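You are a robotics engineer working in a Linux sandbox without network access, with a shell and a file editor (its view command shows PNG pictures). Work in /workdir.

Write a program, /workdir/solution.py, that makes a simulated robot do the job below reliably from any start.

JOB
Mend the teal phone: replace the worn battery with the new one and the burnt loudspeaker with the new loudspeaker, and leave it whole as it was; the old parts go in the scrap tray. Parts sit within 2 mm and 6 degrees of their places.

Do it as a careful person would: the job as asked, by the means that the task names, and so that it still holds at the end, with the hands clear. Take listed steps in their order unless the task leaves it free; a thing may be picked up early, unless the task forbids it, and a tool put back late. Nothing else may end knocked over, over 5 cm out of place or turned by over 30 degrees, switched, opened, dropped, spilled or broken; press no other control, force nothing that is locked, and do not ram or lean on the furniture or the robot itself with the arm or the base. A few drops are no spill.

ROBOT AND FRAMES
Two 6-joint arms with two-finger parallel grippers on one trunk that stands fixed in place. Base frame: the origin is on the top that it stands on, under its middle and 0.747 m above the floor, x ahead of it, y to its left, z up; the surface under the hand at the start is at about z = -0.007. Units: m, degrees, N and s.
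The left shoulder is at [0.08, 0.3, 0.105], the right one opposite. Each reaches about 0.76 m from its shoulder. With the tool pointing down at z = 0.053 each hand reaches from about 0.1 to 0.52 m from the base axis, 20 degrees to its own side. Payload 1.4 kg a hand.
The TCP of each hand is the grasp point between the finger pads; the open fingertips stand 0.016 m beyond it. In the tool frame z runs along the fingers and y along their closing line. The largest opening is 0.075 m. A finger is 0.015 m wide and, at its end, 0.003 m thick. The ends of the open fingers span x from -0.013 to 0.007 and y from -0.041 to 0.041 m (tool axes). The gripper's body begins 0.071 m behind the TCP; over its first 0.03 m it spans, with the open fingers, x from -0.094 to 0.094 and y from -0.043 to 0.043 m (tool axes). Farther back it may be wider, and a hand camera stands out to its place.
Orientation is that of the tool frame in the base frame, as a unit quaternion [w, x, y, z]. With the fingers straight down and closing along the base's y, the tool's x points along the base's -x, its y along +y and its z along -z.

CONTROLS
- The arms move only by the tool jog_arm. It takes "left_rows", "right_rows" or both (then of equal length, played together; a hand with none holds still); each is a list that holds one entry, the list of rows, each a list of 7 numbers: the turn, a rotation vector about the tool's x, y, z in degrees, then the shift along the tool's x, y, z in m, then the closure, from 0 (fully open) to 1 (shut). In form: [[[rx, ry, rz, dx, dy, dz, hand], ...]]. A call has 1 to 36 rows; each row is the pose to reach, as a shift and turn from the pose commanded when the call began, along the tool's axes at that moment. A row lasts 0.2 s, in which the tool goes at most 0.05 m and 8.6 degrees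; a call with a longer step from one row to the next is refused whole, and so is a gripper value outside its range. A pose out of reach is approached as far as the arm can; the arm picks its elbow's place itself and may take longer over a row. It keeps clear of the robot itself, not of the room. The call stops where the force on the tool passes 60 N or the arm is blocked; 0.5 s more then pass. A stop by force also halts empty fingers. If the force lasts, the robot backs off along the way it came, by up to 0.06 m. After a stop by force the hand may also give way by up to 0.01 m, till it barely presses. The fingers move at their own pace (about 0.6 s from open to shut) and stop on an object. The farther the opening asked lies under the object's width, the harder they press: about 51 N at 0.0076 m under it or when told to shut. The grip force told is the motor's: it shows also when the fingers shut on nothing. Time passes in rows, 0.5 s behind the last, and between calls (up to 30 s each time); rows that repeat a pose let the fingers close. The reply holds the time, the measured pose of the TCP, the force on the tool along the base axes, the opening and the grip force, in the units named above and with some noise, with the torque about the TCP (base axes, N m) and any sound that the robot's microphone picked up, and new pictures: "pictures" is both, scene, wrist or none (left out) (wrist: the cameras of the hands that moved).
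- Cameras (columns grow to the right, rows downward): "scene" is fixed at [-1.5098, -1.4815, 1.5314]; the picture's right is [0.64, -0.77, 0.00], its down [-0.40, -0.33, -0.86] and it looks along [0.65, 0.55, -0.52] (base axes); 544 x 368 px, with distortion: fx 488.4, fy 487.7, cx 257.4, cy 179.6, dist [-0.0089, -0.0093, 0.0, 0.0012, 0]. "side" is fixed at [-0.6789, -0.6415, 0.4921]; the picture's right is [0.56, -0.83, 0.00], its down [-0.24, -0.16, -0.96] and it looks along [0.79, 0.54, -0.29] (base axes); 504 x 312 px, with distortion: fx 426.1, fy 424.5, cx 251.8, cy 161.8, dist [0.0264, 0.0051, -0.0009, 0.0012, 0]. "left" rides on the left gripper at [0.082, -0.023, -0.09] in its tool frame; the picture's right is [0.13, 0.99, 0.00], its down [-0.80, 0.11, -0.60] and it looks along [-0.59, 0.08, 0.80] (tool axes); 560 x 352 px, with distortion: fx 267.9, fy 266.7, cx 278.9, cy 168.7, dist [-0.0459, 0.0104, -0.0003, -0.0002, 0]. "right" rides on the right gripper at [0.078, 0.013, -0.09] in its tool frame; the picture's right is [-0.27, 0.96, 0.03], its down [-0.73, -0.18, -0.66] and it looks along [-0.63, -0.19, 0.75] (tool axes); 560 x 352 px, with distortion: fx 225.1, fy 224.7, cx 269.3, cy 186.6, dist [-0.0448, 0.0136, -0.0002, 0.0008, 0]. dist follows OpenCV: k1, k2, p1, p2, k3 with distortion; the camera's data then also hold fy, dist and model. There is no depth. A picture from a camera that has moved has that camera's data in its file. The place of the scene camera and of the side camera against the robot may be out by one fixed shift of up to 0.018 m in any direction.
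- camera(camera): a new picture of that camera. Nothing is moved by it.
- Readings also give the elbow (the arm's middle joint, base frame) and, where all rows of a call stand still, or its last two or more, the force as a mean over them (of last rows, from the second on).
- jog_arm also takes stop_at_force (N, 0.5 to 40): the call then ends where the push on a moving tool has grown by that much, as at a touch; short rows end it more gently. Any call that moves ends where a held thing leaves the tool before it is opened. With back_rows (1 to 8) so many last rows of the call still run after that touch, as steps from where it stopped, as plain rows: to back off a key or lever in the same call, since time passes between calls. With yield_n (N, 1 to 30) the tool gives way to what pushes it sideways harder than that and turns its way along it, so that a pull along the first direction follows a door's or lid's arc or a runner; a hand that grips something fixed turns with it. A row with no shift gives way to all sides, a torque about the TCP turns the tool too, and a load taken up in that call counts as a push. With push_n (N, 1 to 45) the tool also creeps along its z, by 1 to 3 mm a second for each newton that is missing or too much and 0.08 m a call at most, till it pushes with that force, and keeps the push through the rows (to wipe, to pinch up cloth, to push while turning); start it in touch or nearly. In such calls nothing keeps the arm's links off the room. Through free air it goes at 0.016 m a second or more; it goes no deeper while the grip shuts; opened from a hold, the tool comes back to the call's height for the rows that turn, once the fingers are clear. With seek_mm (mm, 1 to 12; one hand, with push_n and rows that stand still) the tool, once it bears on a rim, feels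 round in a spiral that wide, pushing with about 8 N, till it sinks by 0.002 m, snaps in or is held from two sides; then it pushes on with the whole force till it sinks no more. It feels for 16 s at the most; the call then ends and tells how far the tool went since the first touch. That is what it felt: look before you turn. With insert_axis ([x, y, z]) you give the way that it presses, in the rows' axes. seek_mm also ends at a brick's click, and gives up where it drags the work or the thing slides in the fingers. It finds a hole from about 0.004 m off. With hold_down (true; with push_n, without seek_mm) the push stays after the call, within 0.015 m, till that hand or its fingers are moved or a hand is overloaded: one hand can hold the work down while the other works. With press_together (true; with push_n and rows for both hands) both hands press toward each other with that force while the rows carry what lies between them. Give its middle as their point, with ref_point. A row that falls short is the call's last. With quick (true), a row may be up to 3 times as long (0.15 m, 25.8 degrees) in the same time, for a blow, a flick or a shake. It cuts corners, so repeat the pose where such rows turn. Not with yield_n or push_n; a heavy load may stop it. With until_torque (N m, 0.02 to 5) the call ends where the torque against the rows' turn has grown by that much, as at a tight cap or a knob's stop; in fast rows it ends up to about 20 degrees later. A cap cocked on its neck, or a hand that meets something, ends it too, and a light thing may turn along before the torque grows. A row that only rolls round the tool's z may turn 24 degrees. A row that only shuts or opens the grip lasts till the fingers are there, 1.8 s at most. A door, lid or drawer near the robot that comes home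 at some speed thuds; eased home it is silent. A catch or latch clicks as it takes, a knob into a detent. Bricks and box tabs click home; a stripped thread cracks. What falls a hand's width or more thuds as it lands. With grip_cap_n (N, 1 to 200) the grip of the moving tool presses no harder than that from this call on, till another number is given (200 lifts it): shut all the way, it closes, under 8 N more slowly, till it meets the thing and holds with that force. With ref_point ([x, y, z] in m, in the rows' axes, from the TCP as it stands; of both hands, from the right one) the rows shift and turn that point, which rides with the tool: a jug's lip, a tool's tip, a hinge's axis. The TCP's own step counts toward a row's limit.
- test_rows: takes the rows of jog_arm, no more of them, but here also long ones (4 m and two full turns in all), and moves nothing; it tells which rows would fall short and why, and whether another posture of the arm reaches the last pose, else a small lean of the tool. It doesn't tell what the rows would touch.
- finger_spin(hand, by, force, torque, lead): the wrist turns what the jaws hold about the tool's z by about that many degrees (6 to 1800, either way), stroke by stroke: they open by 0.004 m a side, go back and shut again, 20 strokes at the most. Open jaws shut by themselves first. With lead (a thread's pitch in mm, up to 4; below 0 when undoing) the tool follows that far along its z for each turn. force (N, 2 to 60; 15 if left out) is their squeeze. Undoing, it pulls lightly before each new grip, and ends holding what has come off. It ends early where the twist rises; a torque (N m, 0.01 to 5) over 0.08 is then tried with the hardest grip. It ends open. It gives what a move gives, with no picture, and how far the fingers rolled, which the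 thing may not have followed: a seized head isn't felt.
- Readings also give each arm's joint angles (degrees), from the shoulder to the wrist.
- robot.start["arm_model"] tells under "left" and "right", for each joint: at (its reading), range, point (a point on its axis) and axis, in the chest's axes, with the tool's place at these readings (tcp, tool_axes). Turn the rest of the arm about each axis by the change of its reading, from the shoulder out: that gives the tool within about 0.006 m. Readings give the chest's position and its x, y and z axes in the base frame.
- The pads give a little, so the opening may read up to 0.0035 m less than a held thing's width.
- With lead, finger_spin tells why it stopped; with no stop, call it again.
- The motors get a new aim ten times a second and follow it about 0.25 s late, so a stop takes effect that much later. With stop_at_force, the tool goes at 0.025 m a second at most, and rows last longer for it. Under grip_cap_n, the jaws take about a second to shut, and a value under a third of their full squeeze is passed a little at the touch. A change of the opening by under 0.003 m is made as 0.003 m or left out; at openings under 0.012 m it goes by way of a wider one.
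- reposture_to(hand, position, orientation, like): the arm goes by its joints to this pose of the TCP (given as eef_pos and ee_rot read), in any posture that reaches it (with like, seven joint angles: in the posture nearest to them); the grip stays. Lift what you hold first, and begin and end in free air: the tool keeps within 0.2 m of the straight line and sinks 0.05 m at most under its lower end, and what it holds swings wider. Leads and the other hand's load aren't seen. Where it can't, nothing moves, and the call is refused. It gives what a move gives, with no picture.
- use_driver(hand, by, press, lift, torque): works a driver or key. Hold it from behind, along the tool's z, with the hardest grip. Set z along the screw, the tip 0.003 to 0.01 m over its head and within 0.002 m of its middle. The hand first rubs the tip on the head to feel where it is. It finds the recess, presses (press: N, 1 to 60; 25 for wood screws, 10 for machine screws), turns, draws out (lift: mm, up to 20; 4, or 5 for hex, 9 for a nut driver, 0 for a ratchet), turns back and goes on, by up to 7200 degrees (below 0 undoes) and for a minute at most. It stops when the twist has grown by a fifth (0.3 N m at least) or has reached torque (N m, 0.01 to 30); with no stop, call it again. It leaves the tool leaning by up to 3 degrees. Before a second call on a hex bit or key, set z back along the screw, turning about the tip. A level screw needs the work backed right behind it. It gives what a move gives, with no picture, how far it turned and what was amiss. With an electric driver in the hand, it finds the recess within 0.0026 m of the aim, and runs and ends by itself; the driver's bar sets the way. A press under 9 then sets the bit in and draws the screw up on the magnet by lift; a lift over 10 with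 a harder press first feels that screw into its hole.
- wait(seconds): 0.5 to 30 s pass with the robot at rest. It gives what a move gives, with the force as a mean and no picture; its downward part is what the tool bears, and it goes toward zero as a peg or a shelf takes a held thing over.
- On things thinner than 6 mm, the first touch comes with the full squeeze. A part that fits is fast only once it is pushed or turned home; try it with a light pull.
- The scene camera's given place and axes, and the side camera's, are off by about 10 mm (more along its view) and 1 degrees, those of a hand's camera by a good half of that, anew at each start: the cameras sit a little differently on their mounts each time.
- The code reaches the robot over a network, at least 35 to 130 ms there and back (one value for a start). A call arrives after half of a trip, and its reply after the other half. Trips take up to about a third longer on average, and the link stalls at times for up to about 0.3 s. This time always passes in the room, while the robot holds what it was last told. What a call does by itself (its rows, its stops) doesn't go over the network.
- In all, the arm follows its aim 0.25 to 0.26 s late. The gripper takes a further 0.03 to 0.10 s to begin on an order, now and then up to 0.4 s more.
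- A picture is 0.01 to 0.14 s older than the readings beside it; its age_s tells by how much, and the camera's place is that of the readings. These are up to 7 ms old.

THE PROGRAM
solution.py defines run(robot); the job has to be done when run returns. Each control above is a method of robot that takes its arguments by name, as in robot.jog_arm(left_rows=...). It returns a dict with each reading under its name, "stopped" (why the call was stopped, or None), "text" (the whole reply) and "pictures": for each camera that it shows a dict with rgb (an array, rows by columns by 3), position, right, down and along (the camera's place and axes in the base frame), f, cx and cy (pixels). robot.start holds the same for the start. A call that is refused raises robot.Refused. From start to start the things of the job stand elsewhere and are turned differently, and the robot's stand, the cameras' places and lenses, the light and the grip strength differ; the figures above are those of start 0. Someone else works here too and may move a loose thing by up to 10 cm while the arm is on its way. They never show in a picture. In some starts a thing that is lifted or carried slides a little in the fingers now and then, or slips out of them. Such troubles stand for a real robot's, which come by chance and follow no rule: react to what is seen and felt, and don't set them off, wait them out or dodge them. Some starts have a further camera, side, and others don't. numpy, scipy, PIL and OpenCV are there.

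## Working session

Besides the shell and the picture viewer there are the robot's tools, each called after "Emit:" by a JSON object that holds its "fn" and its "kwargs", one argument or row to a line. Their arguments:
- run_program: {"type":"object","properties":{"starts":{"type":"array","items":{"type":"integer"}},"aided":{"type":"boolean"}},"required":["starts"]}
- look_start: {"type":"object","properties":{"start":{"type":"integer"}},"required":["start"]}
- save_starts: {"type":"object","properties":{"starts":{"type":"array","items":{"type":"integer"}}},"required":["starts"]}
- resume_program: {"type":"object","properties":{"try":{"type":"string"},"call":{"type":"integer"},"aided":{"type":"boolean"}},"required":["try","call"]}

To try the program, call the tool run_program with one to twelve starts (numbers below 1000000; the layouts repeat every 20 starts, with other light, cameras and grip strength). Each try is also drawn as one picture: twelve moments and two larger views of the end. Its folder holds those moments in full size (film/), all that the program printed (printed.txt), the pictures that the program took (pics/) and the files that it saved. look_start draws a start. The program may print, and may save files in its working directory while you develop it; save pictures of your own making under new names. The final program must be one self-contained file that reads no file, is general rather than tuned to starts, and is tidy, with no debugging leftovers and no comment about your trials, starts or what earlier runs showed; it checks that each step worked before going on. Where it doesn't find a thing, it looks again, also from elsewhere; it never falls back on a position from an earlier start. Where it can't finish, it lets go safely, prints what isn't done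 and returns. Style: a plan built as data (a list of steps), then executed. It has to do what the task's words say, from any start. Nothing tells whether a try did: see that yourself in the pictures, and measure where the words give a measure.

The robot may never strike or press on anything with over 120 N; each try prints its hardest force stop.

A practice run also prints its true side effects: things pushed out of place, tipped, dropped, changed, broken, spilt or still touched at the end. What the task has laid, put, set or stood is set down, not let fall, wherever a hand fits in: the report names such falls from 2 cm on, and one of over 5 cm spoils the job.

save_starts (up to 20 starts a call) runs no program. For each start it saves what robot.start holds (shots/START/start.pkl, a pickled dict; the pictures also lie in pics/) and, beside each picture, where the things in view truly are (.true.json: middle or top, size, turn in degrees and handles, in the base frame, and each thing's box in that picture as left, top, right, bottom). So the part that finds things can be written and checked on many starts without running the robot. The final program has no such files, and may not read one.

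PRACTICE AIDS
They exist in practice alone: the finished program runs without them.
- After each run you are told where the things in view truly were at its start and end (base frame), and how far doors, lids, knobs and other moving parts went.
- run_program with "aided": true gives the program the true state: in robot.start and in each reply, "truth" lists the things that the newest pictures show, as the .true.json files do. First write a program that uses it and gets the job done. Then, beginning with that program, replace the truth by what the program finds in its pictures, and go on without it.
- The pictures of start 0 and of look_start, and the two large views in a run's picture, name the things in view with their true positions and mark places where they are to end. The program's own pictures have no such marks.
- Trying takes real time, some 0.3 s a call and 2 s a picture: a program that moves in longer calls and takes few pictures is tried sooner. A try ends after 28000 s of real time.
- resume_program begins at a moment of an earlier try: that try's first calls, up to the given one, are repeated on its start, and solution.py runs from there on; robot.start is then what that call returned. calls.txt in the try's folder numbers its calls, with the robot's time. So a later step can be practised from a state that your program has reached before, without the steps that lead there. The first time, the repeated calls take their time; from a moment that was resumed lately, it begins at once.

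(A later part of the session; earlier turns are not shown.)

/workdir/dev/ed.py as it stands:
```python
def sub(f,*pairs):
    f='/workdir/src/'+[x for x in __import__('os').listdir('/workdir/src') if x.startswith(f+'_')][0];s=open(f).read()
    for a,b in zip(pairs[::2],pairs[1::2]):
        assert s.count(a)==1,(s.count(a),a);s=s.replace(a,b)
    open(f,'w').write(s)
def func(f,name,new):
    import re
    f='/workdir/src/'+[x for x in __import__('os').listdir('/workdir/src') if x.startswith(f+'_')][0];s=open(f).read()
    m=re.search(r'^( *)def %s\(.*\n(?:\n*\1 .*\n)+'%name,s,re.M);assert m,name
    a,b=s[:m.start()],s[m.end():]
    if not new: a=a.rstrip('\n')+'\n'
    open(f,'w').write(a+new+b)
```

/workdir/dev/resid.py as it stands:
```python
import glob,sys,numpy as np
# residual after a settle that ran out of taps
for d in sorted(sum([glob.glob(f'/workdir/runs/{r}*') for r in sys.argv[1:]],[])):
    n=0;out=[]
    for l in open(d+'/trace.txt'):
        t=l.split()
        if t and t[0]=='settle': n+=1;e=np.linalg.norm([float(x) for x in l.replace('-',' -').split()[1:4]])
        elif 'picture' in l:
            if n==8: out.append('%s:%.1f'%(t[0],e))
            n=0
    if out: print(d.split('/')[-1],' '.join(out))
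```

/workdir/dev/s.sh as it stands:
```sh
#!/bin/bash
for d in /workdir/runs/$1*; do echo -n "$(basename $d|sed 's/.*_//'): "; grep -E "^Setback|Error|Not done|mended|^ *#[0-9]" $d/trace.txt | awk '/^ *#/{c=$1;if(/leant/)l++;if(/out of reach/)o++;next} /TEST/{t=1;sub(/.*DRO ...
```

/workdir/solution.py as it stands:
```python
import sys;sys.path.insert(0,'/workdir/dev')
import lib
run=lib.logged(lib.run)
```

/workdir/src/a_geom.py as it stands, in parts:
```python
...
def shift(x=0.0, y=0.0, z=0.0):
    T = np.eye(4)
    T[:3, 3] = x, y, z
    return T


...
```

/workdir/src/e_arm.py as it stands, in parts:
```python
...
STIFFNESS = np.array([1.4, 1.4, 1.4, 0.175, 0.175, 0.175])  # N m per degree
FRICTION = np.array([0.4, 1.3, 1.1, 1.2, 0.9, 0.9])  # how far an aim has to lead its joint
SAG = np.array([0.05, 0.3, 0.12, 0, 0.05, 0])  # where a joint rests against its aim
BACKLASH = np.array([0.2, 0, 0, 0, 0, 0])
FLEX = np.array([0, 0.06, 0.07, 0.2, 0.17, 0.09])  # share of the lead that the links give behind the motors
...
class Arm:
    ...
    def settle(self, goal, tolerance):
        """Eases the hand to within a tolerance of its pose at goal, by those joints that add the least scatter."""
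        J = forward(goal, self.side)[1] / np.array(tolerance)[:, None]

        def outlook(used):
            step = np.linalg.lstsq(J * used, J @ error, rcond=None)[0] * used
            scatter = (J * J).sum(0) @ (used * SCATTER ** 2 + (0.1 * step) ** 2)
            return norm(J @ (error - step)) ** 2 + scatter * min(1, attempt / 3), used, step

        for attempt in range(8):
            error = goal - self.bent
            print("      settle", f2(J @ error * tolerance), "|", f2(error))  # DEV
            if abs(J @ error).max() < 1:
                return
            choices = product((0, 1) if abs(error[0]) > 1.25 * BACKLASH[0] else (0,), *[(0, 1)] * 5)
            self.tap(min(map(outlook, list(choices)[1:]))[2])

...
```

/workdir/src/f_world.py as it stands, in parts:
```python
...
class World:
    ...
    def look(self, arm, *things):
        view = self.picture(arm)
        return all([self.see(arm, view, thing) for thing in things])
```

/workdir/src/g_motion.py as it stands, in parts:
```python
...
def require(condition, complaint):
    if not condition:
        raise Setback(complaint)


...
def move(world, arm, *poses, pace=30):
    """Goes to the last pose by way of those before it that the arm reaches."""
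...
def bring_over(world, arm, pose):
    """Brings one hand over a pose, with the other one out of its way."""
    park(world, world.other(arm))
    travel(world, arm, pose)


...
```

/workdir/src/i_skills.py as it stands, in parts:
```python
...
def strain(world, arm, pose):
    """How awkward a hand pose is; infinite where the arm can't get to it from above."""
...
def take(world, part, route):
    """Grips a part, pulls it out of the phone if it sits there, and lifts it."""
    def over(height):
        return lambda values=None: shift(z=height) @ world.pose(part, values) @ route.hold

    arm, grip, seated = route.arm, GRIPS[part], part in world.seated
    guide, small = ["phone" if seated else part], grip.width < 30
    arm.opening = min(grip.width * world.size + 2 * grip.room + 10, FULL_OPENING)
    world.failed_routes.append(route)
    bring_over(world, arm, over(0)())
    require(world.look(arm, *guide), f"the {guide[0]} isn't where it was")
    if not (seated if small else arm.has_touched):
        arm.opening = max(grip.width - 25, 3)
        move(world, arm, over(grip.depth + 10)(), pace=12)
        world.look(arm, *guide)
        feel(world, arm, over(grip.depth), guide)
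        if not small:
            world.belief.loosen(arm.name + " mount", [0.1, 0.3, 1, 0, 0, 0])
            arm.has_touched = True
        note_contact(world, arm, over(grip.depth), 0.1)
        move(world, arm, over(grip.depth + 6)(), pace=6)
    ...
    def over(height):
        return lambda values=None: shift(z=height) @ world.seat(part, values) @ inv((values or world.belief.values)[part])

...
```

```bash
cd /workdir/dev; python3 - <<'E'
from ed import *
sub('e','FRICTION = np.array([0.4,','FRICTION = np.array([0.5,','BACKLASH = np.array([0.2,','BACKLASH = np.array([0.06,','> 1.25 * BACKLASH[0]','> 2.5 * SCATTER[0]')
sub('i','''    bring_over(world, arm, over(0)())
    require(world.look(arm, *things), f"lost sight of the phone or the {part}")
    arm.sounds = ""
''','''    beside = [over(0)() @ shift(y=side * GRIPS[part].width / 2) for side in (1, -1)]
    bring_over(world, arm, min(beside, key=lambda pose: strain(world, arm, pose)))
    require(world.look(arm, *things), f"lost sight of the phone or the {part}")
    move(world, arm, over(proud + 10)(), pace=12)
    world.look(arm, *things)
    arm.sounds = ""
''')
E
cat x3.py
```

```text
import sys;sys.path.insert(0,'/workdir/dev')
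import lib,numpy as np
SEED=1;N=4
class Dropper:
    def __init__(s,r):
        s.r=r;s.rng=np.random.default_rng([SEED,int(r.start['pictures']['left']['rgb'].sum())%100000])
        s.parts=list(s.rng.choice(['shell','upper cover','lower cover','worn battery','burnt speaker','new battery','new speaker'],N,replace=False))
    def __getattr__(s,k): return getattr(s.r,k)
    def jog_arm(s,**k):
        key=[x for x in k if 'rows' in x][0];rows=k[key][0];w=lib.WORLD[0];part=w and w.held.get(key[:-5])
        if part in s.parts and sys._getframe(2).f_code.co_name=='follow' and len(rows)>6 and s.rng.random()<len(rows)/(25 if 'er' in part and 'cover' not in part else 45):
            s.parts.remove(part);n=int(s.rng.integers(4,len(rows)));gap=[a for a in w.arms if a.name==key[:-5]][0].gap
            rows=[list(r) for r in rows[:n]]
            for r in rows[-2:]: r[6]=1-(gap+5)/75.2
            s.r.jog_arm(**{key:[rows]},quick=True);lib.CALLS[0]+=1;print('Setback: TEST DROP',part,n,len(k[key][0]))
            return s.r.jog_arm(**{key:[[[0]*6+[1]]*3]})|{'stopped':'test'}
        return s.r.jog_arm(**k)
run=lib.logged(lambda r:lib.run(Dropper(r)))
```

Emit:
{"fn": "run_program", "kwargs": {
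  "starts": [152,157,154,155,156,158,160,162,163,164,166,169]
}}

```text
start 152: the program ran to its end; ended at 643 s after 420 calls; force stops 0; side effects: none; picture: runs/042_start152/film.png
truly, at the start (base frame, m): phone frame middle [0.334, 0.112, 0.027], turned -75.0 degrees; battery middle [0.274, 0.35, 0.009], turned -88.0 degrees; loudspeaker middle [0.279, 0.293, 0.009], turned 105.0 degrees; back shell middle [0.334, 0.112, 0.03], turned -75.0 degrees; scrap top [0.444, -0.164, -0.001], turned -90.0 degrees; leaflet middle [0.547, 0.186, 0.125], turned -69.0 degrees; scrap tray middle [0.444, -0.164, 0.008], turned -90.0 degrees; parts rest middle [0.278, 0.328, 0.001], turned -83.0 degrees; air duster can middle [0.766, -0.266, 0.087], turned -128.0 degrees; shell carton middle [0.481, 0.656, 0.078], turned -61.0 degrees
truly, at the end (base frame, m): phone frame middle [0.334, 0.112, 0.027], turned -75.0 degrees; battery middle [0.328, 0.111, 0.03], turned -75.0 degrees; back shell middle [0.334, 0.112, 0.03], turned -75.0 degrees; worn battery middle [0.449, -0.189, 0.001], turned -90.0 degrees; burnt loudspeaker middle [0.449, -0.125, 0.001], turned 120.0 degrees; scrap top [0.444, -0.164, -0.001], turned -90.0 degrees; parts rest middle [0.278, 0.328, 0.001], turned -83.0 degrees; scrap tray middle [0.444, -0.164, 0.008], turned -90.0 degrees; shell carton middle [0.481, 0.656, 0.078], turned -61.0 degrees; shell carton middle [0.481, 0.662, 0.045], turned -56.0 degrees; shell carton middle [0.481, 0.668, 0.012], turned -63.0 degrees; leaflet middle [0.547, 0.186, 0.125], turned -69.0 degrees

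start 157: the program ran to its end; ended at 831 s after 499 calls; force stops 0; side effects: none; picture: runs/042_start157/film.png
truly, at the start (base frame, m): phone frame middle [0.355, 0.031, 0.031], turned -76.0 degrees; battery middle [0.196, 0.123, 0.012], turned 102.0 degrees; loudspeaker middle [0.2, 0.056, 0.012], turned 86.0 degrees; back shell middle [0.355, 0.031, 0.034], turned -76.0 degrees; scrap top [0.468, -0.242, 0.0], turned -61.0 degrees; scrap tray middle [0.468, -0.242, 0.008], turned -61.0 degrees; leaflet middle [0.592, 0.158, 0.131], turned -80.0 degrees; shell carton middle [0.477, 0.536, 0.078], turned -38.0 degrees; shell carton middle [0.475, 0.541, 0.046], turned -33.0 degrees; shell carton middle [0.473, 0.546, 0.013], turned -40.0 degrees; parts rest middle [0.198, 0.092, 0.003], turned -82.0 degrees; air duster can middle [0.729, -0.355, 0.093], turned -83.0 degrees
truly, at the end (base frame, m): phone frame middle [0.355, 0.031, 0.031], turned -76.0 degrees; battery middle [0.349, 0.029, 0.034], turned -76.0 degrees; loudspeaker middle [0.306, 0.006, 0.034], turned -75.0 degrees; back shell middle [0.355, 0.031, 0.034], turned -76.0 degrees; worn battery middle [0.458, -0.22, 0.002], turned -121.0 degrees; burnt loudspeaker middle [0.491, -0.276, 0.002], turned 120.0 degrees; scrap top [0.468, -0.242, 0.0], turned -61.0 degrees; shell carton middle [0.477, 0.536, 0.078], turned -38.0 degrees; shell carton middle [0.475, 0.541, 0.046], turned -33.0 degrees; shell carton middle [0.473, 0.546, 0.013], turned -40.0 degrees; parts rest middle [0.198, 0.092, 0.003], turned -82.0 degrees; scrap tray middle [0.468, -0.242, 0.008], turned -61.0 degrees

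start 154: the program ran to its end; ended at 879 s after 556 calls; force stops 0; side effects: none; picture: runs/042_start154/film.png
truly, at the start (base frame, m): phone frame middle [0.291, 0.038, 0.023], turned -93.0 degrees; battery middle [0.303, 0.268, 0.006], turned 121.0 degrees; loudspeaker middle [0.341, 0.215, 0.006], turned 132.0 degrees; back shell middle [0.291, 0.038, 0.027], turned -93.0 degrees; scrap top [0.298, -0.278, -0.005], turned -86.0 degrees; parts rest middle [0.321, 0.248, -0.002], turned -55.0 degrees; scrap tray middle [0.298, -0.278, 0.003], turned -86.0 degrees; leaflet middle [0.53, 0.15, 0.122], turned -87.0 degrees; shell carton middle [0.561, 0.498, 0.074], turned -107.0 degrees; shell carton middle [0.565, 0.502, 0.041], turned -102.0 degrees; shell carton middle [0.569, 0.506, 0.008], turned -109.0 degrees; air duster can middle [0.608, -0.508, 0.083], turned -100.0 degrees
truly, at the end (base frame, m): phone frame middle [0.291, 0.038, 0.023], turned -93.0 degrees; battery middle [0.285, 0.038, 0.026], turned -92.0 degrees; back shell middle [0.291, 0.038, 0.027], turned -92.0 degrees; worn battery middle [0.297, -0.251, -0.003], turned -89.0 degrees; burnt loudspeaker middle [0.298, -0.313, -0.003], turned -179.0 degrees; scrap top [0.298, -0.278, -0.005], turned -86.0 degrees; scrap tray middle [0.298, -0.278, 0.003], turned -86.0 degrees; parts rest middle [0.321, 0.248, -0.002], turned -55.0 degrees; shell carton middle [0.561, 0.498, 0.074], turned -107.0 degrees; shell carton middle [0.565, 0.502, 0.041], turned -102.0 degrees; shell carton middle [0.569, 0.506, 0.008], turned -109.0 degrees; air duster can middle [0.608, -0.508, 0.083], turned -100.0 degrees

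start 155: the program ran to its end; ended at 677 s after 439 calls; force stops 0; side effects: none; picture: runs/042_start155/film.png
truly, at the start (base frame, m): phone frame middle [0.352, 0.058, 0.032], turned -84.0 degrees; battery middle [0.263, 0.319, 0.013], turned -91.0 degrees; loudspeaker middle [0.25, 0.256, 0.013], turned 108.0 degrees; back shell middle [0.352, 0.058, 0.035], turned -84.0 degrees; scrap top [0.409, -0.266, 0.002], turned -94.0 degrees; scrap tray middle [0.409, -0.266, 0.011], turned -94.0 degrees; parts rest middle [0.256, 0.292, 0.004], turned -96.0 degrees; leaflet middle [0.571, 0.107, 0.124], turned -79.0 degrees; shell carton middle [0.545, 0.541, 0.087], turned -140.0 degrees; shell carton middle [0.551, 0.542, 0.051], turned -135.0 degrees; shell carton middle [0.556, 0.543, 0.016], turned -142.0 degrees; air duster can middle [0.741, -0.444, 0.084], turned -32.0 degrees
truly, at the end (base frame, m): phone frame middle [0.352, 0.058, 0.032], turned -84.0 degrees; battery middle [0.345, 0.058, 0.035], turned -84.0 degrees; back shell middle [0.352, 0.058, 0.035], turned -83.0 degrees; worn battery middle [0.414, -0.289, 0.004], turned -60.0 degrees; burnt loudspeaker middle [0.415, -0.226, 0.004], turned 151.0 degrees; scrap top [0.409, -0.266, 0.002], turned -94.0 degrees; parts rest middle [0.256, 0.292, 0.004], turned -96.0 degrees; scrap tray middle [0.409, -0.266, 0.011], turned -94.0 degrees; shell carton middle [0.545, 0.541, 0.087], turned -140.0 degrees; shell carton middle [0.551, 0.542, 0.051], turned -135.0 degrees; shell carton middle [0.556, 0.543, 0.016], turned -142.0 degrees

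start 156: the program ran to its end; ended at 832 s after 517 calls; force stops 0; side effects: none; picture: runs/042_start156/film.png
truly, at the start (base frame, m): phone frame middle [0.304, 0.064, 0.022], turned -79.0 degrees; battery middle [0.247, 0.299, 0.004], turned 91.0 degrees; back shell middle [0.304, 0.064, 0.025], turned -79.0 degrees; scrap top [0.399, -0.211, -0.006], turned -98.0 degrees; scrap tray middle [0.399, -0.211, 0.002], turned -98.0 degrees; leaflet middle [0.529, 0.19, 0.126], turned -83.0 degrees; parts rest middle [0.244, 0.266, -0.004], turned -92.0 degrees; shell carton middle [0.484, 0.562, 0.073], turned -106.0 degrees; shell carton middle [0.488, 0.566, 0.04], turned -101.0 degrees; air duster can middle [0.701, -0.33, 0.086], turned -50.0 degrees; shell carton middle [0.492, 0.57, 0.007], turned -108.0 degrees
truly, at the end (base frame, m): phone frame middle [0.304, 0.064, 0.022], turned -79.0 degrees; battery middle [0.297, 0.062, 0.025], turned -79.0 degrees; back shell middle [0.304, 0.064, 0.025], turned -79.0 degrees; worn battery middle [0.398, -0.235, -0.004], turned -92.0 degrees; burnt loudspeaker middle [0.409, -0.173, -0.004], turned 149.0 degrees; scrap top [0.399, -0.211, -0.006], turned -98.0 degrees; parts rest middle [0.244, 0.267, -0.004], turned -92.0 degrees; scrap tray middle [0.399, -0.211, 0.002], turned -98.0 degrees; shell carton middle [0.484, 0.562, 0.073], turned -106.0 degrees; shell carton middle [0.488, 0.566, 0.04], turned -101.0 degrees; shell carton middle [0.492, 0.57, 0.007], turned -108.0 degrees; leaflet middle [0.529, 0.19, 0.126], turned -83.0 degrees

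start 158: the program ran to its end; ended at 692 s after 443 calls; force stops 0; side effects: none; picture: runs/042_start158/film.png
truly, at the start (base frame, m): phone frame middle [0.339, 0.04, 0.024], turned -85.0 degrees; battery middle [0.321, 0.209, 0.005], turned -33.0 degrees; loudspeaker middle [0.361, 0.154, 0.005], turned -52.0 degrees; back shell middle [0.339, 0.04, 0.027], turned -85.0 degrees; scrap top [0.37, -0.237, -0.006], turned -68.0 degrees; scrap tray middle [0.37, -0.237, 0.002], turned -68.0 degrees; parts rest middle [0.338, 0.184, -0.004], turned -45.0 degrees; leaflet middle [0.547, 0.176, 0.12], turned -84.0 degrees; air duster can middle [0.63, -0.418, 0.085], turned -104.0 degrees; shell carton middle [0.531, 0.563, 0.072], turned -130.0 degrees; shell carton middle [0.537, 0.565, 0.039], turned -125.0 degrees; shell carton middle [0.542, 0.567, 0.007], turned -132.0 degrees
truly, at the end (base frame, m): phone frame middle [0.339, 0.04, 0.024], turned -85.0 degrees; battery middle [0.332, 0.04, 0.026], turned -85.0 degrees; back shell middle [0.339, 0.04, 0.027], turned -85.0 degrees; worn battery middle [0.364, -0.215, -0.004], turned -92.0 degrees; burnt loudspeaker middle [0.388, -0.273, -0.004], turned 148.0 degrees; scrap top [0.37, -0.237, -0.006], turned -68.0 degrees; scrap tray middle [0.37, -0.237, 0.002], turned -68.0 degrees; parts rest middle [0.338, 0.184, -0.004], turned -45.0 degrees; shell carton middle [0.531, 0.563, 0.072], turned -130.0 degrees; shell carton middle [0.537, 0.565, 0.039], turned -125.0 degrees; shell carton middle [0.542, 0.567, 0.007], turned -132.0 degrees; leaflet middle [0.547, 0.176, 0.12], turned -84.0 degrees; air duster can middle [0.63, -0.418, 0.085], turned -104.0 degrees

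start 160: the program ran to its end; ended at 694 s after 427 calls; force stops 0; side effects: none; picture: runs/042_start160/film.png
truly, at the start (base frame, m): phone frame middle [0.35, 0.038, 0.026], turned -100.0 degrees; battery middle [0.287, 0.245, 0.007], turned 127.0 degrees; loudspeaker middle [0.309, 0.18, 0.007], turned 87.0 degrees; back shell middle [0.35, 0.038, 0.029], turned -100.0 degrees; scrap top [0.313, -0.282, -0.003], turned -97.0 degrees; scrap tray middle [0.313, -0.282, 0.006], turned -97.0 degrees; parts rest middle [0.295, 0.216, -0.001], turned -71.0 degrees; air duster can middle [0.584, -0.496, 0.083], turned -68.0 degrees; leaflet middle [0.602, -0.088, 0.116], turned -100.0 degrees; shell carton middle [0.723, 0.417, 0.077], turned -111.0 degrees; shell carton middle [0.728, 0.421, 0.044], turned -106.0 degrees; shell carton middle [0.732, 0.424, 0.01], turned -113.0 degrees
truly, at the end (base frame, m): phone frame middle [0.35, 0.038, 0.026], turned -100.0 degrees; battery middle [0.343, 0.04, 0.029], turned -101.0 degrees; back shell middle [0.35, 0.038, 0.029], turned -101.0 degrees; worn battery middle [0.321, -0.257, -0.001], turned -92.0 degrees; burnt loudspeaker middle [0.314, -0.319, -0.001], turned 178.0 degrees; scrap top [0.313, -0.282, -0.003], turned -97.0 degrees; scrap tray middle [0.313, -0.282, 0.006], turned -97.0 degrees; parts rest middle [0.295, 0.216, -0.001], turned -71.0 degrees; air duster can middle [0.584, -0.496, 0.083], turned -68.0 degrees

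start 162: the program ran to its end; ended at 657 s after 425 calls; force stops 0; side effects: none; picture: runs/042_start162/film.png
truly, at the start (base frame, m): phone frame middle [0.337, 0.072, 0.025], turned -77.0 degrees; battery middle [0.295, 0.229, 0.007], turned -76.0 degrees; loudspeaker middle [0.298, 0.168, 0.007], turned -78.0 degrees; back shell middle [0.337, 0.072, 0.029], turned -77.0 degrees; scrap top [0.414, -0.232, -0.005], turned -60.0 degrees; leaflet middle [0.515, 0.185, 0.131], turned -78.0 degrees; scrap tray middle [0.414, -0.232, 0.003], turned -60.0 degrees; parts rest middle [0.296, 0.204, -0.002], turned -77.0 degrees; air duster can middle [0.725, -0.353, 0.088], turned -66.0 degrees; shell carton middle [0.47, 0.598, 0.073], turned -104.0 degrees; shell carton middle [0.474, 0.601, 0.04], turned -99.0 degrees; shell carton middle [0.478, 0.605, 0.008], turned -106.0 degrees
truly, at the end (base frame, m): phone frame middle [0.337, 0.072, 0.025], turned -77.0 degrees; battery middle [0.33, 0.071, 0.028], turned -77.0 degrees; loudspeaker middle [0.288, 0.049, 0.028], turned -78.0 degrees; back shell middle [0.337, 0.072, 0.029], turned -78.0 degrees; worn battery middle [0.399, -0.214, -0.002], turned -91.0 degrees; burnt loudspeaker middle [0.437, -0.266, -0.002], turned -150.0 degrees; scrap top [0.414, -0.232, -0.005], turned -60.0 degrees; scrap tray middle [0.414, -0.232, 0.003], turned -60.0 degrees; parts rest middle [0.296, 0.204, -0.002], turned -77.0 degrees; shell carton middle [0.474, 0.601, 0.04], turned -99.0 degrees; shell carton middle [0.478, 0.605, 0.008], turned -106.0 degrees; leaflet middle [0.515, 0.185, 0.131], turned -78.0 degrees

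start 163: the program ran to its end; ended at 643 s after 413 calls; force stops 0; side effects: none; picture: runs/042_start163/film.png
truly, at the start (base frame, m): phone frame middle [0.269, 0.062, 0.025], turned -98.0 degrees; battery middle [0.188, 0.252, 0.007], turned -91.0 degrees; loudspeaker middle [0.209, 0.196, 0.007], turned -67.0 degrees; back shell middle [0.269, 0.062, 0.028], turned -98.0 degrees; scrap top [0.258, -0.229, -0.004], turned -95.0 degrees; scrap tray middle [0.258, -0.229, 0.005], turned -95.0 degrees; air duster can middle [0.536, -0.464, 0.077], turned -148.0 degrees; parts rest middle [0.194, 0.229, -0.002], turned -65.0 degrees; leaflet middle [0.527, 0.066, 0.118], turned -103.0 degrees; shell carton middle [0.598, 0.526, 0.083], turned -109.0 degrees; shell carton middle [0.603, 0.53, 0.047], turned -104.0 degrees; shell carton middle [0.607, 0.533, 0.01], turned -111.0 degrees; wire spool middle [0.469, -0.713, 0.008], turned 82.0 degrees
truly, at the end (base frame, m): phone frame middle [0.269, 0.062, 0.025], turned -98.0 degrees; battery middle [0.262, 0.063, 0.028], turned -98.0 degrees; back shell middle [0.269, 0.062, 0.028], turned -98.0 degrees; worn battery middle [0.261, -0.205, -0.002], turned -90.0 degrees; burnt loudspeaker middle [0.252, -0.268, -0.002], turned -120.0 degrees; scrap top [0.258, -0.229, -0.004], turned -95.0 degrees; scrap tray middle [0.258, -0.229, 0.005], turned -95.0 degrees; parts rest middle [0.194, 0.229, -0.002], turned -65.0 degrees; air duster can middle [0.536, -0.464, 0.077], turned -148.0 degrees; shell carton middle [0.598, 0.526, 0.083], turned -109.0 degrees; shell carton middle [0.603, 0.53, 0.047], turned -104.0 degrees

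start 164: the program ran to its end; ended at 688 s after 444 calls; force stops 0; side effects: none; picture: runs/042_start164/film.png
truly, at the start (base frame, m): 
truly, at the end (base frame, m): phone frame middle [0.294, 0.107, 0.029], turned -82.0 degrees; battery middle [0.288, 0.106, 0.032], turned -82.0 degrees; loudspeaker middle [0.246, 0.089, 0.032], turned -82.0 degrees; back shell middle [0.294, 0.107, 0.032], turned -82.0 degrees; worn battery middle [0.373, -0.207, 0.003], turned -61.0 degrees; burnt loudspeaker middle [0.364, -0.142, 0.003], turned -151.0 degrees; scrap top [0.363, -0.181, 0.001], turned -82.0 degrees; parts rest middle [0.223, 0.271, 0.003], turned -71.0 degrees; scrap tray middle [0.363, -0.181, 0.01], turned -82.0 degrees; shell carton middle [0.459, 0.623, 0.08], turned -50.0 degrees; shell carton middle [0.458, 0.628, 0.047], turned -45.0 degrees; shell carton middle [0.457, 0.634, 0.014], turned -52.0 degrees; leaflet middle [0.523, 0.235, 0.138], turned -71.0 degrees; air duster can middle [0.609, -0.354, 0.08], turned -115.0 degrees

start 166: the program ran to its end; ended at 716 s after 443 calls; force stops 0; side effects: none; picture: runs/042_start166/film.png
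truly, at the start (base frame, m): phone frame middle [0.266, -0.076, 0.028], turned -98.0 degrees; battery middle [0.343, 0.081, 0.009], turned 80.0 degrees; loudspeaker middle [0.329, 0.016, 0.009], turned 70.0 degrees; back shell middle [0.266, -0.076, 0.031], turned -98.0 degrees; scrap top [0.231, -0.387, -0.001], turned -87.0 degrees; shell carton middle [0.587, 0.381, 0.083], turned -119.0 degrees; shell carton middle [0.592, 0.384, 0.048], turned -114.0 degrees; scrap tray middle [0.231, -0.387, 0.007], turned -87.0 degrees; shell carton middle [0.597, 0.387, 0.013], turned -121.0 degrees; parts rest middle [0.34, 0.053, 0.001], turned -103.0 degrees; leaflet middle [0.516, 0.006, 0.134], turned -98.0 degrees; air duster can middle [0.511, -0.671, 0.087], turned -138.0 degrees
truly, at the end (base frame, m): phone frame middle [0.266, -0.076, 0.028], turned -98.0 degrees; battery middle [0.26, -0.075, 0.031], turned -98.0 degrees; back shell middle [0.266, -0.076, 0.031], turned -98.0 degrees; worn battery middle [0.233, -0.409, 0.001], turned -90.0 degrees; burnt loudspeaker middle [0.231, -0.345, 0.001], turned -150.0 degrees; scrap top [0.231, -0.387, -0.001], turned -87.0 degrees; scrap tray middle [0.231, -0.387, 0.007], turned -87.0 degrees; shell carton middle [0.587, 0.381, 0.083], turned -119.0 degrees; parts rest middle [0.34, 0.053, 0.001], turned -103.0 degrees; shell carton middle [0.592, 0.384, 0.048], turned -114.0 degrees; shell carton middle [0.597, 0.387, 0.013], turned -121.0 degrees; air duster can middle [0.511, -0.671, 0.087], turned -138.0 degrees

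start 169: the program ran to its end; ended at 661 s after 421 calls; force stops 0; side effects: none; picture: runs/042_start169/film.png
truly, at the start (base frame, m): phone frame middle [0.267, -0.133, 0.024], turned -104.0 degrees; battery middle [0.277, 0.048, 0.005], turned -140.0 degrees; loudspeaker middle [0.227, 0.014, 0.005], turned -143.0 degrees; back shell middle [0.267, -0.133, 0.027], turned -104.0 degrees; scrap top [0.204, -0.437, -0.006], turned -111.0 degrees; scrap tray middle [0.204, -0.437, 0.003], turned -111.0 degrees; shell carton middle [0.627, 0.238, 0.073], turned -155.0 degrees; shell carton middle [0.633, 0.238, 0.04], turned -150.0 degrees; shell carton middle [0.638, 0.237, 0.007], turned -157.0 degrees; leaflet middle [0.503, -0.095, 0.113], turned -112.0 degrees; parts rest middle [0.257, 0.035, -0.003], turned -138.0 degrees
truly, at the end (base frame, m): phone frame middle [0.267, -0.133, 0.024], turned -104.0 degrees; battery middle [0.26, -0.132, 0.026], turned -104.0 degrees; loudspeaker middle [0.213, -0.132, 0.026], turned -104.0 degrees; back shell middle [0.267, -0.133, 0.027], turned -104.0 degrees; worn battery middle [0.193, -0.453, -0.003], turned -152.0 degrees; burnt loudspeaker middle [0.212, -0.395, -0.003], turned -152.0 degrees; scrap top [0.204, -0.437, -0.006], turned -111.0 degrees; scrap tray middle [0.204, -0.437, 0.003], turned -111.0 degrees; parts rest middle [0.257, 0.035, -0.003], turned -138.0 degrees; shell carton middle [0.627, 0.238, 0.073], turned -155.0 degrees; shell carton middle [0.633, 0.238, 0.04], turned -150.0 degrees; air duster can middle [0.425, -0.76, 0.079], turned -66.0 degrees; shell carton middle [0.638, 0.237, 0.007], turned -157.0 degrees
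```

```bash
cd /workdir/dev; ./s.sh 042; python3 resid.py 042; cat snaps.py | head -20
```

```text
start152: #420 The phone is mended.; 
start154: #239 left arm was stopped on its way; #268 new battery slipped out of the fingers; #556 The phone is mended.;  REACH 1
start155: #439 The phone is mended.; 
start156: #266 new speaker slipped out of the fingers; #411 right hand doesn't settle at its place; #517 The phone is mended.; 
start157: #499 The phone is mended.; 
start158: #443 The phone is mended.; 
start160: #427 The phone is mended.; 
start162: #425 The phone is mended.; 
start163: #413 The phone is mended.; 
start164: #444 The phone is mended.; 
start166: #443 The phone is mended.; 
start169: #421 The phone is mended.; 
042_start152 #82:1.3 #203:2.1 #229:0.4 #367:0.4
042_start154 #371:0.3
042_start155 #81:0.8 #227:1.1 #280:2.7 #340:1.0 #349:0.5
042_start156 #366:4.6 #375:3.9 #384:3.6 #393:3.6 #402:3.3 #411:3.4 #461:1.1
042_start157 #142:0.6 #167:0.5 #176:1.5 #185:2.3 #261:1.3 #269:0.1 #381:0.2 #468:1.2
042_start158 #81:0.5 #113:2.2 #180:1.0 #330:2.8 #339:1.8 #385:0.3 #423:0.2
042_start160 #261:0.6
042_start162 #285:0.4 #309:0.7 #364:0.7 #403:0.5
042_start163 #163:2.1
042_start166 #332:0.4 #356:1.7 #416:1.0
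042_start169 #80:0.6 #146:0.6 #154:0.1 #334:1.5 #394:1.3
import glob,re,sys
for r in sys.argv[1:]:
  for d in sorted(glob.glob(f'/workdir/runs/{r}*')):
    part=None;out=[];cur=None
    for l in open(d+'/trace.txt'):
        if m:=re.match(r"STEP install \['(.*)'\]",l): part=m[1]
        if not part: continue
        if m:=re.match(r' *#\d+ play (\w) .* p (\S+) (\S+) \S+ .*F (\S+) (\S+) (\S+)',l): last=m
        t=l.split()
        if not t: continue
        if t[0]=='BEFORE': cur=[part[:9],last[1]];out.append(cur)
        if t[0]=='RESTS': cur.append('(%s %s | %s %s %s)'%tuple('%.1f'%float(t[i]) for i in(1,2,4,5,6)))
        if t[0]=='PUSH' and t[1][0]=='-' and cur is not None: cur.append('%s:%.1f%s'%(t[1][1:],-float(t[4]),'*' if 'snap' in l else ''))
        if t[0]=='LEFT':
            cur.append('LEFT')
            if 'snap' in l: cur=None
        if t[0]=='PRESSED': cur=None
    print(d.split('/')[-1], [next((x.split(':')[0] for x in c if '*' in x),'-') for c in out])
    for c in out:
        if len(c)>10: print('   ',' '.join(c))
```

```bash
cd /workdir; ls; ls dev; ls runs 2>/dev/null | tail -20; wc -l src/*
```

```text
dev
lay.py
pics
runs
shots
solution.py
src
start0
__pycache__
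a1.py
a2.py
a3.py
a4.py
b.sh
base0.py
base1.py
body.pkl
body.py
body2.py
build.py
cal.py
e1.py
e2.py
ed.py
edge.py
exp0.py
f1.py
fingfit.py
g.sh
h.py
kin_fit.py
kp.py
lib.py
mont.py
mos.py
mos2.py
o.py
o1.py
ph0.py
ph1.py
pl.py
plays.pkl
q1.py
q10.py
q11.py
q2.py
q3.py
q4.py
q5.py
q6.py
q7.py
q8.py
q9.py
r.sh
resid.py
s.sh
s1.py
s2.py
s3.py
s4.py
sc.py
show.py
show2.py
slabs1.pkl
snaps.py
t1.py
t2.py
t3.pkl
t3.py
t4.py
tips.py
v.py
vis0.py
x1.py
x2.py
x3.py
x4.py
zoom.py
zr.py
041_start147
041_start150
041_start151
041_start152
041_start153
041_start157
041_start159
041_start161
042_start152
042_start154
042_start155
042_start156
042_start157
042_start158
042_start160
042_start162
042_start163
042_start164
042_start166
042_start169
  112 src/a_geom.py
  117 src/b_model.py
  257 src/c_vision.py
   56 src/d_belief.py
  138 src/e_arm.py
  235 src/f_world.py
  153 src/g_motion.py
  161 src/h_search.py
  307 src/i_skills.py
   83 src/j_plan.py
 1619 total
```

```bash
cd /workdir/dev; cat s.sh b.sh g.sh build.py; ./s.sh 042
```

```text
#!/bin/bash
for d in /workdir/runs/$1*; do echo -n "$(basename $d|sed 's/.*_//'): "; grep -E "^Setback|Error|Not done|mended|^ *#[0-9]" $d/trace.txt | awk '/^ *#/{c=$1;if(/leant/)l++;if(/out of reach/)o++;next} /TEST/{t=1;sub(/.*DROP/,"DROP");sub(/ [0-9].*/,"");printf "%s %s; ",c,$0;next} /slipped/&&t{t=0;next} /Not done/{if(n++)next} {sub(/Setback: (the )?/,"");if($0==p){printf "+";next};p=$0;printf "%s %s; ",c,$0} END{if(l)printf " LEANT %d",l;if(o)printf " REACH %d",o;print ""}'; done
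#!/bin/bash
# b.sh run n-th-setback lines
awk -v n=$2 '{print} /^Setback/{if(++k==n)exit}' /workdir/runs/$1/trace.txt | grep -v -E "settle|STATE" | tail -$3 | sed 's/  */ /g; s/| dq.*| F/| F/' | cut -c1-${4:-140}
#!/bin/bash
# g.sh run pattern
for d in /workdir/runs/$1*; do echo "== $(basename $d)"; grep -E "$2|Setback|Error" $d/trace.txt | sed 's/^ *//; s/  */ /g' | cut -c1-${3:-170}; done
import sys,glob
if sys.argv[1]=='final':
    s=''.join(open(f).read().rstrip('\n').lstrip('\n')+'\n\n\n' for f in sorted(glob.glob('/workdir/src/[a-z]_*.py')))
    s=''.join(l for l in s.splitlines(True) if '# DEV' not in l).rstrip('\n')+'\n'
else:
    s="import sys;sys.path.insert(0,'/workdir/dev')\nimport lib\nrun=lib.logged(lib.run)\n"
    if len(sys.argv)>2: s+="lib.RESUME[0]=(%r,%d)\n"%(sys.argv[2],int(sys.argv[3]))
open('/workdir/solution.py','w').write(s)
start152: #420 The phone is mended.; 
start154: #239 left arm was stopped on its way; #268 new battery slipped out of the fingers; #556 The phone is mended.;  REACH 1
start155: #439 The phone is mended.; 
start156: #266 new speaker slipped out of the fingers; #411 right hand doesn't settle at its place; #517 The phone is mended.; 
start157: #499 The phone is mended.; 
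start158: #443 The phone is mended.; 
start160: #427 The phone is mended.; 
start162: #425 The phone is mended.; 
start163: #413 The phone is mended.; 
start164: #444 The phone is mended.; 
start166: #443 The phone is mended.; 
start169: #421 The phone is mended.; 
```

```bash
cd /workdir/src; cat e_arm.py g_motion.py
```

```text
# --------------------------------------------------------------------------------------------- arm

FULL_OPENING = 75.2
STIFFNESS = np.array([1.4, 1.4, 1.4, 0.175, 0.175, 0.175])  # N m per degree
FRICTION = np.array([0.5, 1.3, 1.1, 1.2, 0.9, 0.9])  # how far an aim has to lead its joint
SAG = np.array([0.05, 0.3, 0.12, 0, 0.05, 0])  # where a joint rests against its aim
BACKLASH = np.array([0.06, 0, 0, 0, 0, 0])
FLEX = np.array([0, 0.06, 0.07, 0.2, 0.17, 0.09])  # share of the lead that the links give behind the motors
SHAKE = np.array([0.72, 1.8, -1.25, 1.8, 1.2, 1.2])  # swing of the aims that overcomes the friction
BREAKAWAY = np.array([0.6, 2.25, 1.25, 1.45, 1.45, 1.0])  # height of a short pulse that just moves a joint
SCATTER = np.array([0.1, 0.06, 0.08, 0.06, 0.05, 0.05])  # how far a joint strays from where a pulse should take it
RINGING = np.array([1, -1, 1, -1, 1, -1, 0.7, -0.4, 0])


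class Arm:
    """Drives one arm by joint aims and keeps its latest readings."""

    def __init__(self, robot, name):
        self.robot, self.name, self.side = robot, name, 1 if name == "left" else -1
        self.sounds, self.opening, self.links = "", FULL_OPENING, np.zeros(6)
        self.shoulder, self.parking, self.has_touched = np.array([60, 300 * self.side]), 0, False
        self.start_afresh(robot.start)

    def start_afresh(self, reply):
        self.read(reply)
        self.aim, self.aim_is_sure = self.angles, True
        self.threshold = {way: BREAKAWAY.copy() for way in (1, -1)}

    def read(self, reply):
        """Joint angles, refined by the pose of the tool, which is read more finely."""
        def reading(key):
            return np.array(reply[f"{self.name}_{key}"], float)

        tool = shift(*1000 * reading("eef_pos"))
        tool[:3, :3] = Rotation.from_quat(np.roll(reading("ee_rot"), -1)).as_matrix()
        angles = np.delete(reading("joint angles"), 2)
        hand, J = forward(angles, self.side)
        weighted = J.T * [0.1, 0.1, 0.1, 0.5, 0.5, 0.5]
        self.angles = angles + np.linalg.solve(weighted @ J + np.eye(6), weighted @ pose_error(tool @ TCP_TO_HAND, hand))
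        self.links = np.clip(self.links, self.angles - BACKLASH, self.angles + BACKLASH)
        self.gap, self.force = 1000 * reading("finger_gap"), reading("wrist_force")
        self.sounds += str(reply.get("heard") or "")

    @property
    def heard_snap(self):
        return self.sounds.rfind("snap") > self.sounds.rfind("pop")

    @property
    def bent(self):
        return self.links + 0.45 * np.tanh(FLEX * (self.angles - self.aim) / 0.45)

    def tool(self, angles):
        return forward(angles, self.side)[0] @ inv(TCP_TO_HAND)

    def rows(self, aims):
        """The argument that has the robot go through joint aims."""
        steps = [untwist(inv(self.tool(self.aim)) @ self.tool(aim)) for aim in aims]
        closure = 1 - self.opening / FULL_OPENING
        return {f"{self.name}_rows": [[np.r_[step[3:], step[:3] / 1000, closure].tolist() for step in steps]]}

    def clears_robot(self, angles):
        trace("test", self, {})  # DEV
        return "no clear posture" not in self.robot.test_rows(**self.rows([angles]))["text"]

    def play(self, aims):
        """Plays joint aims, five a second, till they have all run or a call is cut short."""
        for first in range(0, len(aims), 36):
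            chunk = aims[first:first + 36]
            reply = self.robot.jog_arm(**self.rows(chunk), quick=True)
            self.read(reply)
            self.aim = np.array(chunk[-1])
            trace("play", self, reply, rows=len(chunk))  # DEV
            if reply["stopped"] or any("out of reach" in key for key in reply):
                self.aim, self.aim_is_sure = self.angles, False
                return

    def reset_aim(self, other):
        """Makes the commanded pose a known one again; that of the other arm becomes its measured pose."""
        aim = np.clip(self.angles - SAG, JOINT_LOW, JOINT_HIGH)
        tool = self.tool(aim)
        with suppress(self.robot.Refused):
            reply = self.robot.reposture_to(
                hand=self.name, position=(tool[:3, 3] / 1000).tolist(), like=np.insert(aim, 2, 0).tolist(),
                orientation=np.roll(Rotation.from_matrix(tool[:3, :3]).as_quat(), 1).tolist())
            self.start_afresh(reply)
            other.start_afresh(reply)
            self.aim = aim
        trace("reset", self, {"sure": self.aim_is_sure})  # DEV

    def open(self, opening):
        self.opening = float(np.clip(opening, 0, FULL_OPENING))
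        self.play([self.aim] * 3)

    def relax(self):
        self.play(np.linspace(self.aim, self.angles - SAG, 4)[1:])

    def follow(self, path):
        """Moves through joint angles, each aim leading its joint by the friction."""
        ways = np.clip(np.diff([self.angles, *path], axis=0) * len(path) / 0.15, -1, 1)
        aims = np.array(path) + ways * (FRICTION + BACKLASH) - SAG
        self.play([self.angles + 0.8 * ways[0] * FRICTION - SAG, *aims, aims[-1], aims[-1], path[-1] - SAG])

    def shake(self, rest, swing):
        """Frees the joints of their friction by a small vibration that dies away at rest."""
        self.play(rest - SAG + np.outer(RINGING, swing * SHAKE))

    def settle(self, goal, tolerance):
        """Eases the hand to within a tolerance of its pose at goal, by those joints that add the least scatter."""
        J = forward(goal, self.side)[1] / np.array(tolerance)[:, None]

        def outlook(used):
            step = np.linalg.lstsq(J * used, J @ error, rcond=None)[0] * used
            scatter = (J * J).sum(0) @ (used * SCATTER ** 2 + (0.1 * step) ** 2)
            return norm(J @ (error - step)) ** 2 + scatter * min(1, attempt / 3), used, step

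        for attempt in range(8):
            error = goal - self.bent
            print("      settle", f2(J @ error * tolerance), "|", f2(error))  # DEV
            if abs(J @ error).max() < 1:
                return
            choices = product((0, 1) if abs(error[0]) > 2.5 * SCATTER[0] else (0,), *[(0, 1)] * 5)
            self.tap(min(map(outlook, list(choices)[1:]))[2])

    def tap(self, step):
        """Inches joints on by short pulses; learns from the outcome what it takes to break each one free."""
        ways, start = np.sign(step) * (abs(step) > 0.03), self.angles
        step = ways ** 2 * (self.links + step + ways * BACKLASH - start)
        ahead, back = self.threshold[1], self.threshold[-1]
        rest = step + 0.25 * (ahead - back)
        peak = np.select([ways > 0, ways < 0], [step + ahead, step - back], rest)
        self.play([start - SAG + lead for lead in (peak, rest) * 3])
        LOG[-1].update(used=ways != 0, step=step, peak=peak, got=self.angles - start)  # DEV
        for way, threshold in self.threshold.items():
            short = (start + step - self.angles) * way * (ways == way)
            threshold += np.clip(short / (1 + abs(step)), -0.3, 0.2)
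            threshold[:] = np.clip(threshold, 0, np.minimum(2.3 * BREAKAWAY, 3 * BREAKAWAY - self.threshold[-way]))




# ------------------------------------------------------------------------------------------ motion

WRIST = np.array([44, 0, 183])
CARRY_HEIGHT = 58
ROUGH = np.array([1.0, 1.0, 1.2, 1.2, 1.2, 1.0])
EXACT = np.array([0.3, 0.3, 0.5, 0.8, 0.8, 0.3])


class Setback(Exception):
    """Something has not gone as it should."""


def require(condition, complaint):
    if not condition:
        raise Setback(complaint)


def within_limits(q):
    return bool(np.all((q > JOINT_LOW) & (q < JOINT_HIGH)))


def angles_for(world, arm, pose):
    """The joint readings at which the hand is at a pose."""
    return inverse(pose, arm.side) - world.offset(arm)


def reach(arm, xy):
    return norm(np.asarray(xy)[:2] - arm.shoulder)


def raised(world, pose):
    return shift(z=max(0, world.table + CARRY_HEIGHT - pose[2, 3])) @ pose


def drawn_back(world, xy):
    """A place, or the nearest one on open ground."""
    frame, low, high = world.open_ground
    return apply(frame, np.clip(apply(inv(frame), [*xy, 0]), low, high))[:2]


def is_open(world, xy):
    return norm(drawn_back(world, xy) - xy) < 1


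def line(arm, start, end, pace):
    """Joint angles that take the wrist along a straight line that skirts the shoulder, pace millimetres a row."""
    a, b = forward(start, arm.side)[0], forward(end, arm.side)[0]
    rows, path = int(max(norm(b[:3, 3] - a[:3, 3]) / pace, abs(end - start).max() / 8) + 0.99), []
    for t in np.arange(1, rows + 1) / max(rows, 1):
        q = start + t * (end - start)
        T = forward(q, arm.side)[0]
        swung, direct = apply(T, WRIST), apply(a + t * (b - a), WRIST)
        too_near = max(0, min(reach(arm, swung), 250) / reach(arm, direct) - 1)
        direct[:2] += too_near * (direct[:2] - arm.shoulder)
        straight = inverse(shift(*direct - swung) @ T, arm.side, q)
        path.append(np.clip(q if np.isnan(straight).any() else straight, JOINT_LOW, JOINT_HIGH))
    return path


def check_hold(world, arm):
    part = world.held.get(arm.name)
    if part and arm.gap < GRIPS[part].width * world.size - 5:
        world.detach(part)
        raise Setback(f"the {part} slipped out of the fingers")


def move(world, arm, *poses, pace=30):
    """Goes to the last pose by way of those before it that the arm reaches."""
    path, stations = [arm.angles], [angles_for(world, arm, pose) for pose in poses]
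    require(not np.isnan(stations[-1]).any(), "a place is out of reach")
    for q in stations:
        path += [] if np.isnan(q).any() else line(arm, path[-1], q, pace)
    if len(path) > 1:
        arm.follow(path[1:])
    check_hold(world, arm)
    require(abs(arm.angles - path[-1]).max() < 6, f"the {arm.name} arm was stopped on its way")


def travel(world, arm, pose):
    """Goes up and across to a pose in free air."""
    start, end = raised(world, world.hand(arm)), raised(world, pose)
    detour = [shift(*drawn_back(world, T[:2, 3]) - T[:2, 3]) @ T for T in (start, end)]
    move(world, arm, start, *detour * int(norm(end[:2, 3] - start[:2, 3]) > 90), end)
    if not (arm.aim_is_sure and world.other(arm).aim_is_sure):
        arm.reset_aim(world.other(arm))


def post(arm, bearing):
    """A high pose near the shoulder, turned outward by bearing."""
    return flat(*arm.shoulder, 0, bearing * arm.side) @ shift(170, 0, 135)


def park(world, arm):
    if norm(world.hand(arm)[:3, 3] - post(arm, arm.parking)[:3, 3]) > 40:
        travel(world, arm, post(arm, arm.parking))


def bring_over(world, arm, pose):
    """Brings one hand over a pose, with the other one out of its way."""
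    park(world, world.other(arm))
    travel(world, arm, pose)


def lookout(world, arm, xy, height=100):
    """A pose from which the camera sees a place on the bench, or as near to one as the arm gets."""
    bearing = np.degrees(np.arctan2(*(xy - arm.shoulder)[::-1]))
    for short in range(0, 600, 20):
        distance = max(reach(arm, xy) - short - 15, 170)
        pose = flat(*arm.shoulder, world.table + height, bearing) @ flat(distance, 0, 0, -0.3 * bearing)
        pose = pose @ turn("y", -min(short / 3, 24))
        if within_limits(angles_for(world, arm, pose)):
            return pose
    return post(arm, 0)


def align(world, arm, goal, things, tolerance):
    """Looks and corrects in turn till the hand is at goal(), a pose that goes with the things in view."""
    for _ in range(6):
        angles = angles_for(world, arm, goal())
        require(abs(angles - arm.angles).max() < 15, "a place is out of reach")
        arm.settle(angles, tolerance)
        check_hold(world, arm)
        require(norm(pose_error(goal(), world.hand(arm))[:3]) < 6, f"something blocks the {arm.name} hand")
        seen = world.look(arm, *things)
        print("      ALIGN", f2(pose_error(goal(), world.hand(arm))))  # DEV
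        if not seen or all(abs(pose_error(goal(), world.hand(arm))) < 1.5 * tolerance):
            return
    require(norm(pose_error(goal(), world.hand(arm))[:2]) < 3, f"the {arm.name} hand doesn't settle at its place")


def push(world, arm, way, forces):
    """Presses (way -1) or pulls (way 1) straight along the vertical with each force in turn; gives the travel."""
    start = arm.angles
    J = forward(start + world.offset(arm), arm.side)[1]
    step, per_newton = np.linalg.solve(J, [0, 0, way, 0, 0, 0]), way * np.degrees(J[2]) / 1000 / STIFFNESS
    for force in forces:
        arm.shake(start + 4 * step + force * per_newton, 1 if way > 0 else 0.7)
        print("      PUSH", way * force, f2(J @ (arm.angles - start)), arm.sounds)  # DEV
        yield way * J[2] @ (arm.angles - start)


def feel(world, arm, goal, things):
    """Touches down where the hand should meet something at goal(), and looks how far off that is."""
    align(world, arm, lambda: shift(z=3) @ goal(), things, ROUGH)
    any(arm.force[2] > 4.5 for _ in push(world, arm, -1, (2, 6, 9)))
    world.look(arm, *things)
    print("      FELT", things, f2(pose_error(goal(), world.hand(arm))), world.size)  # DEV


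def note_contact(world, arm, goal, sigma):
    world.belief.update(lambda values: goal(values)[2:3, 3] - world.hand(arm, values)[2, 3], [sigma], 0)
```

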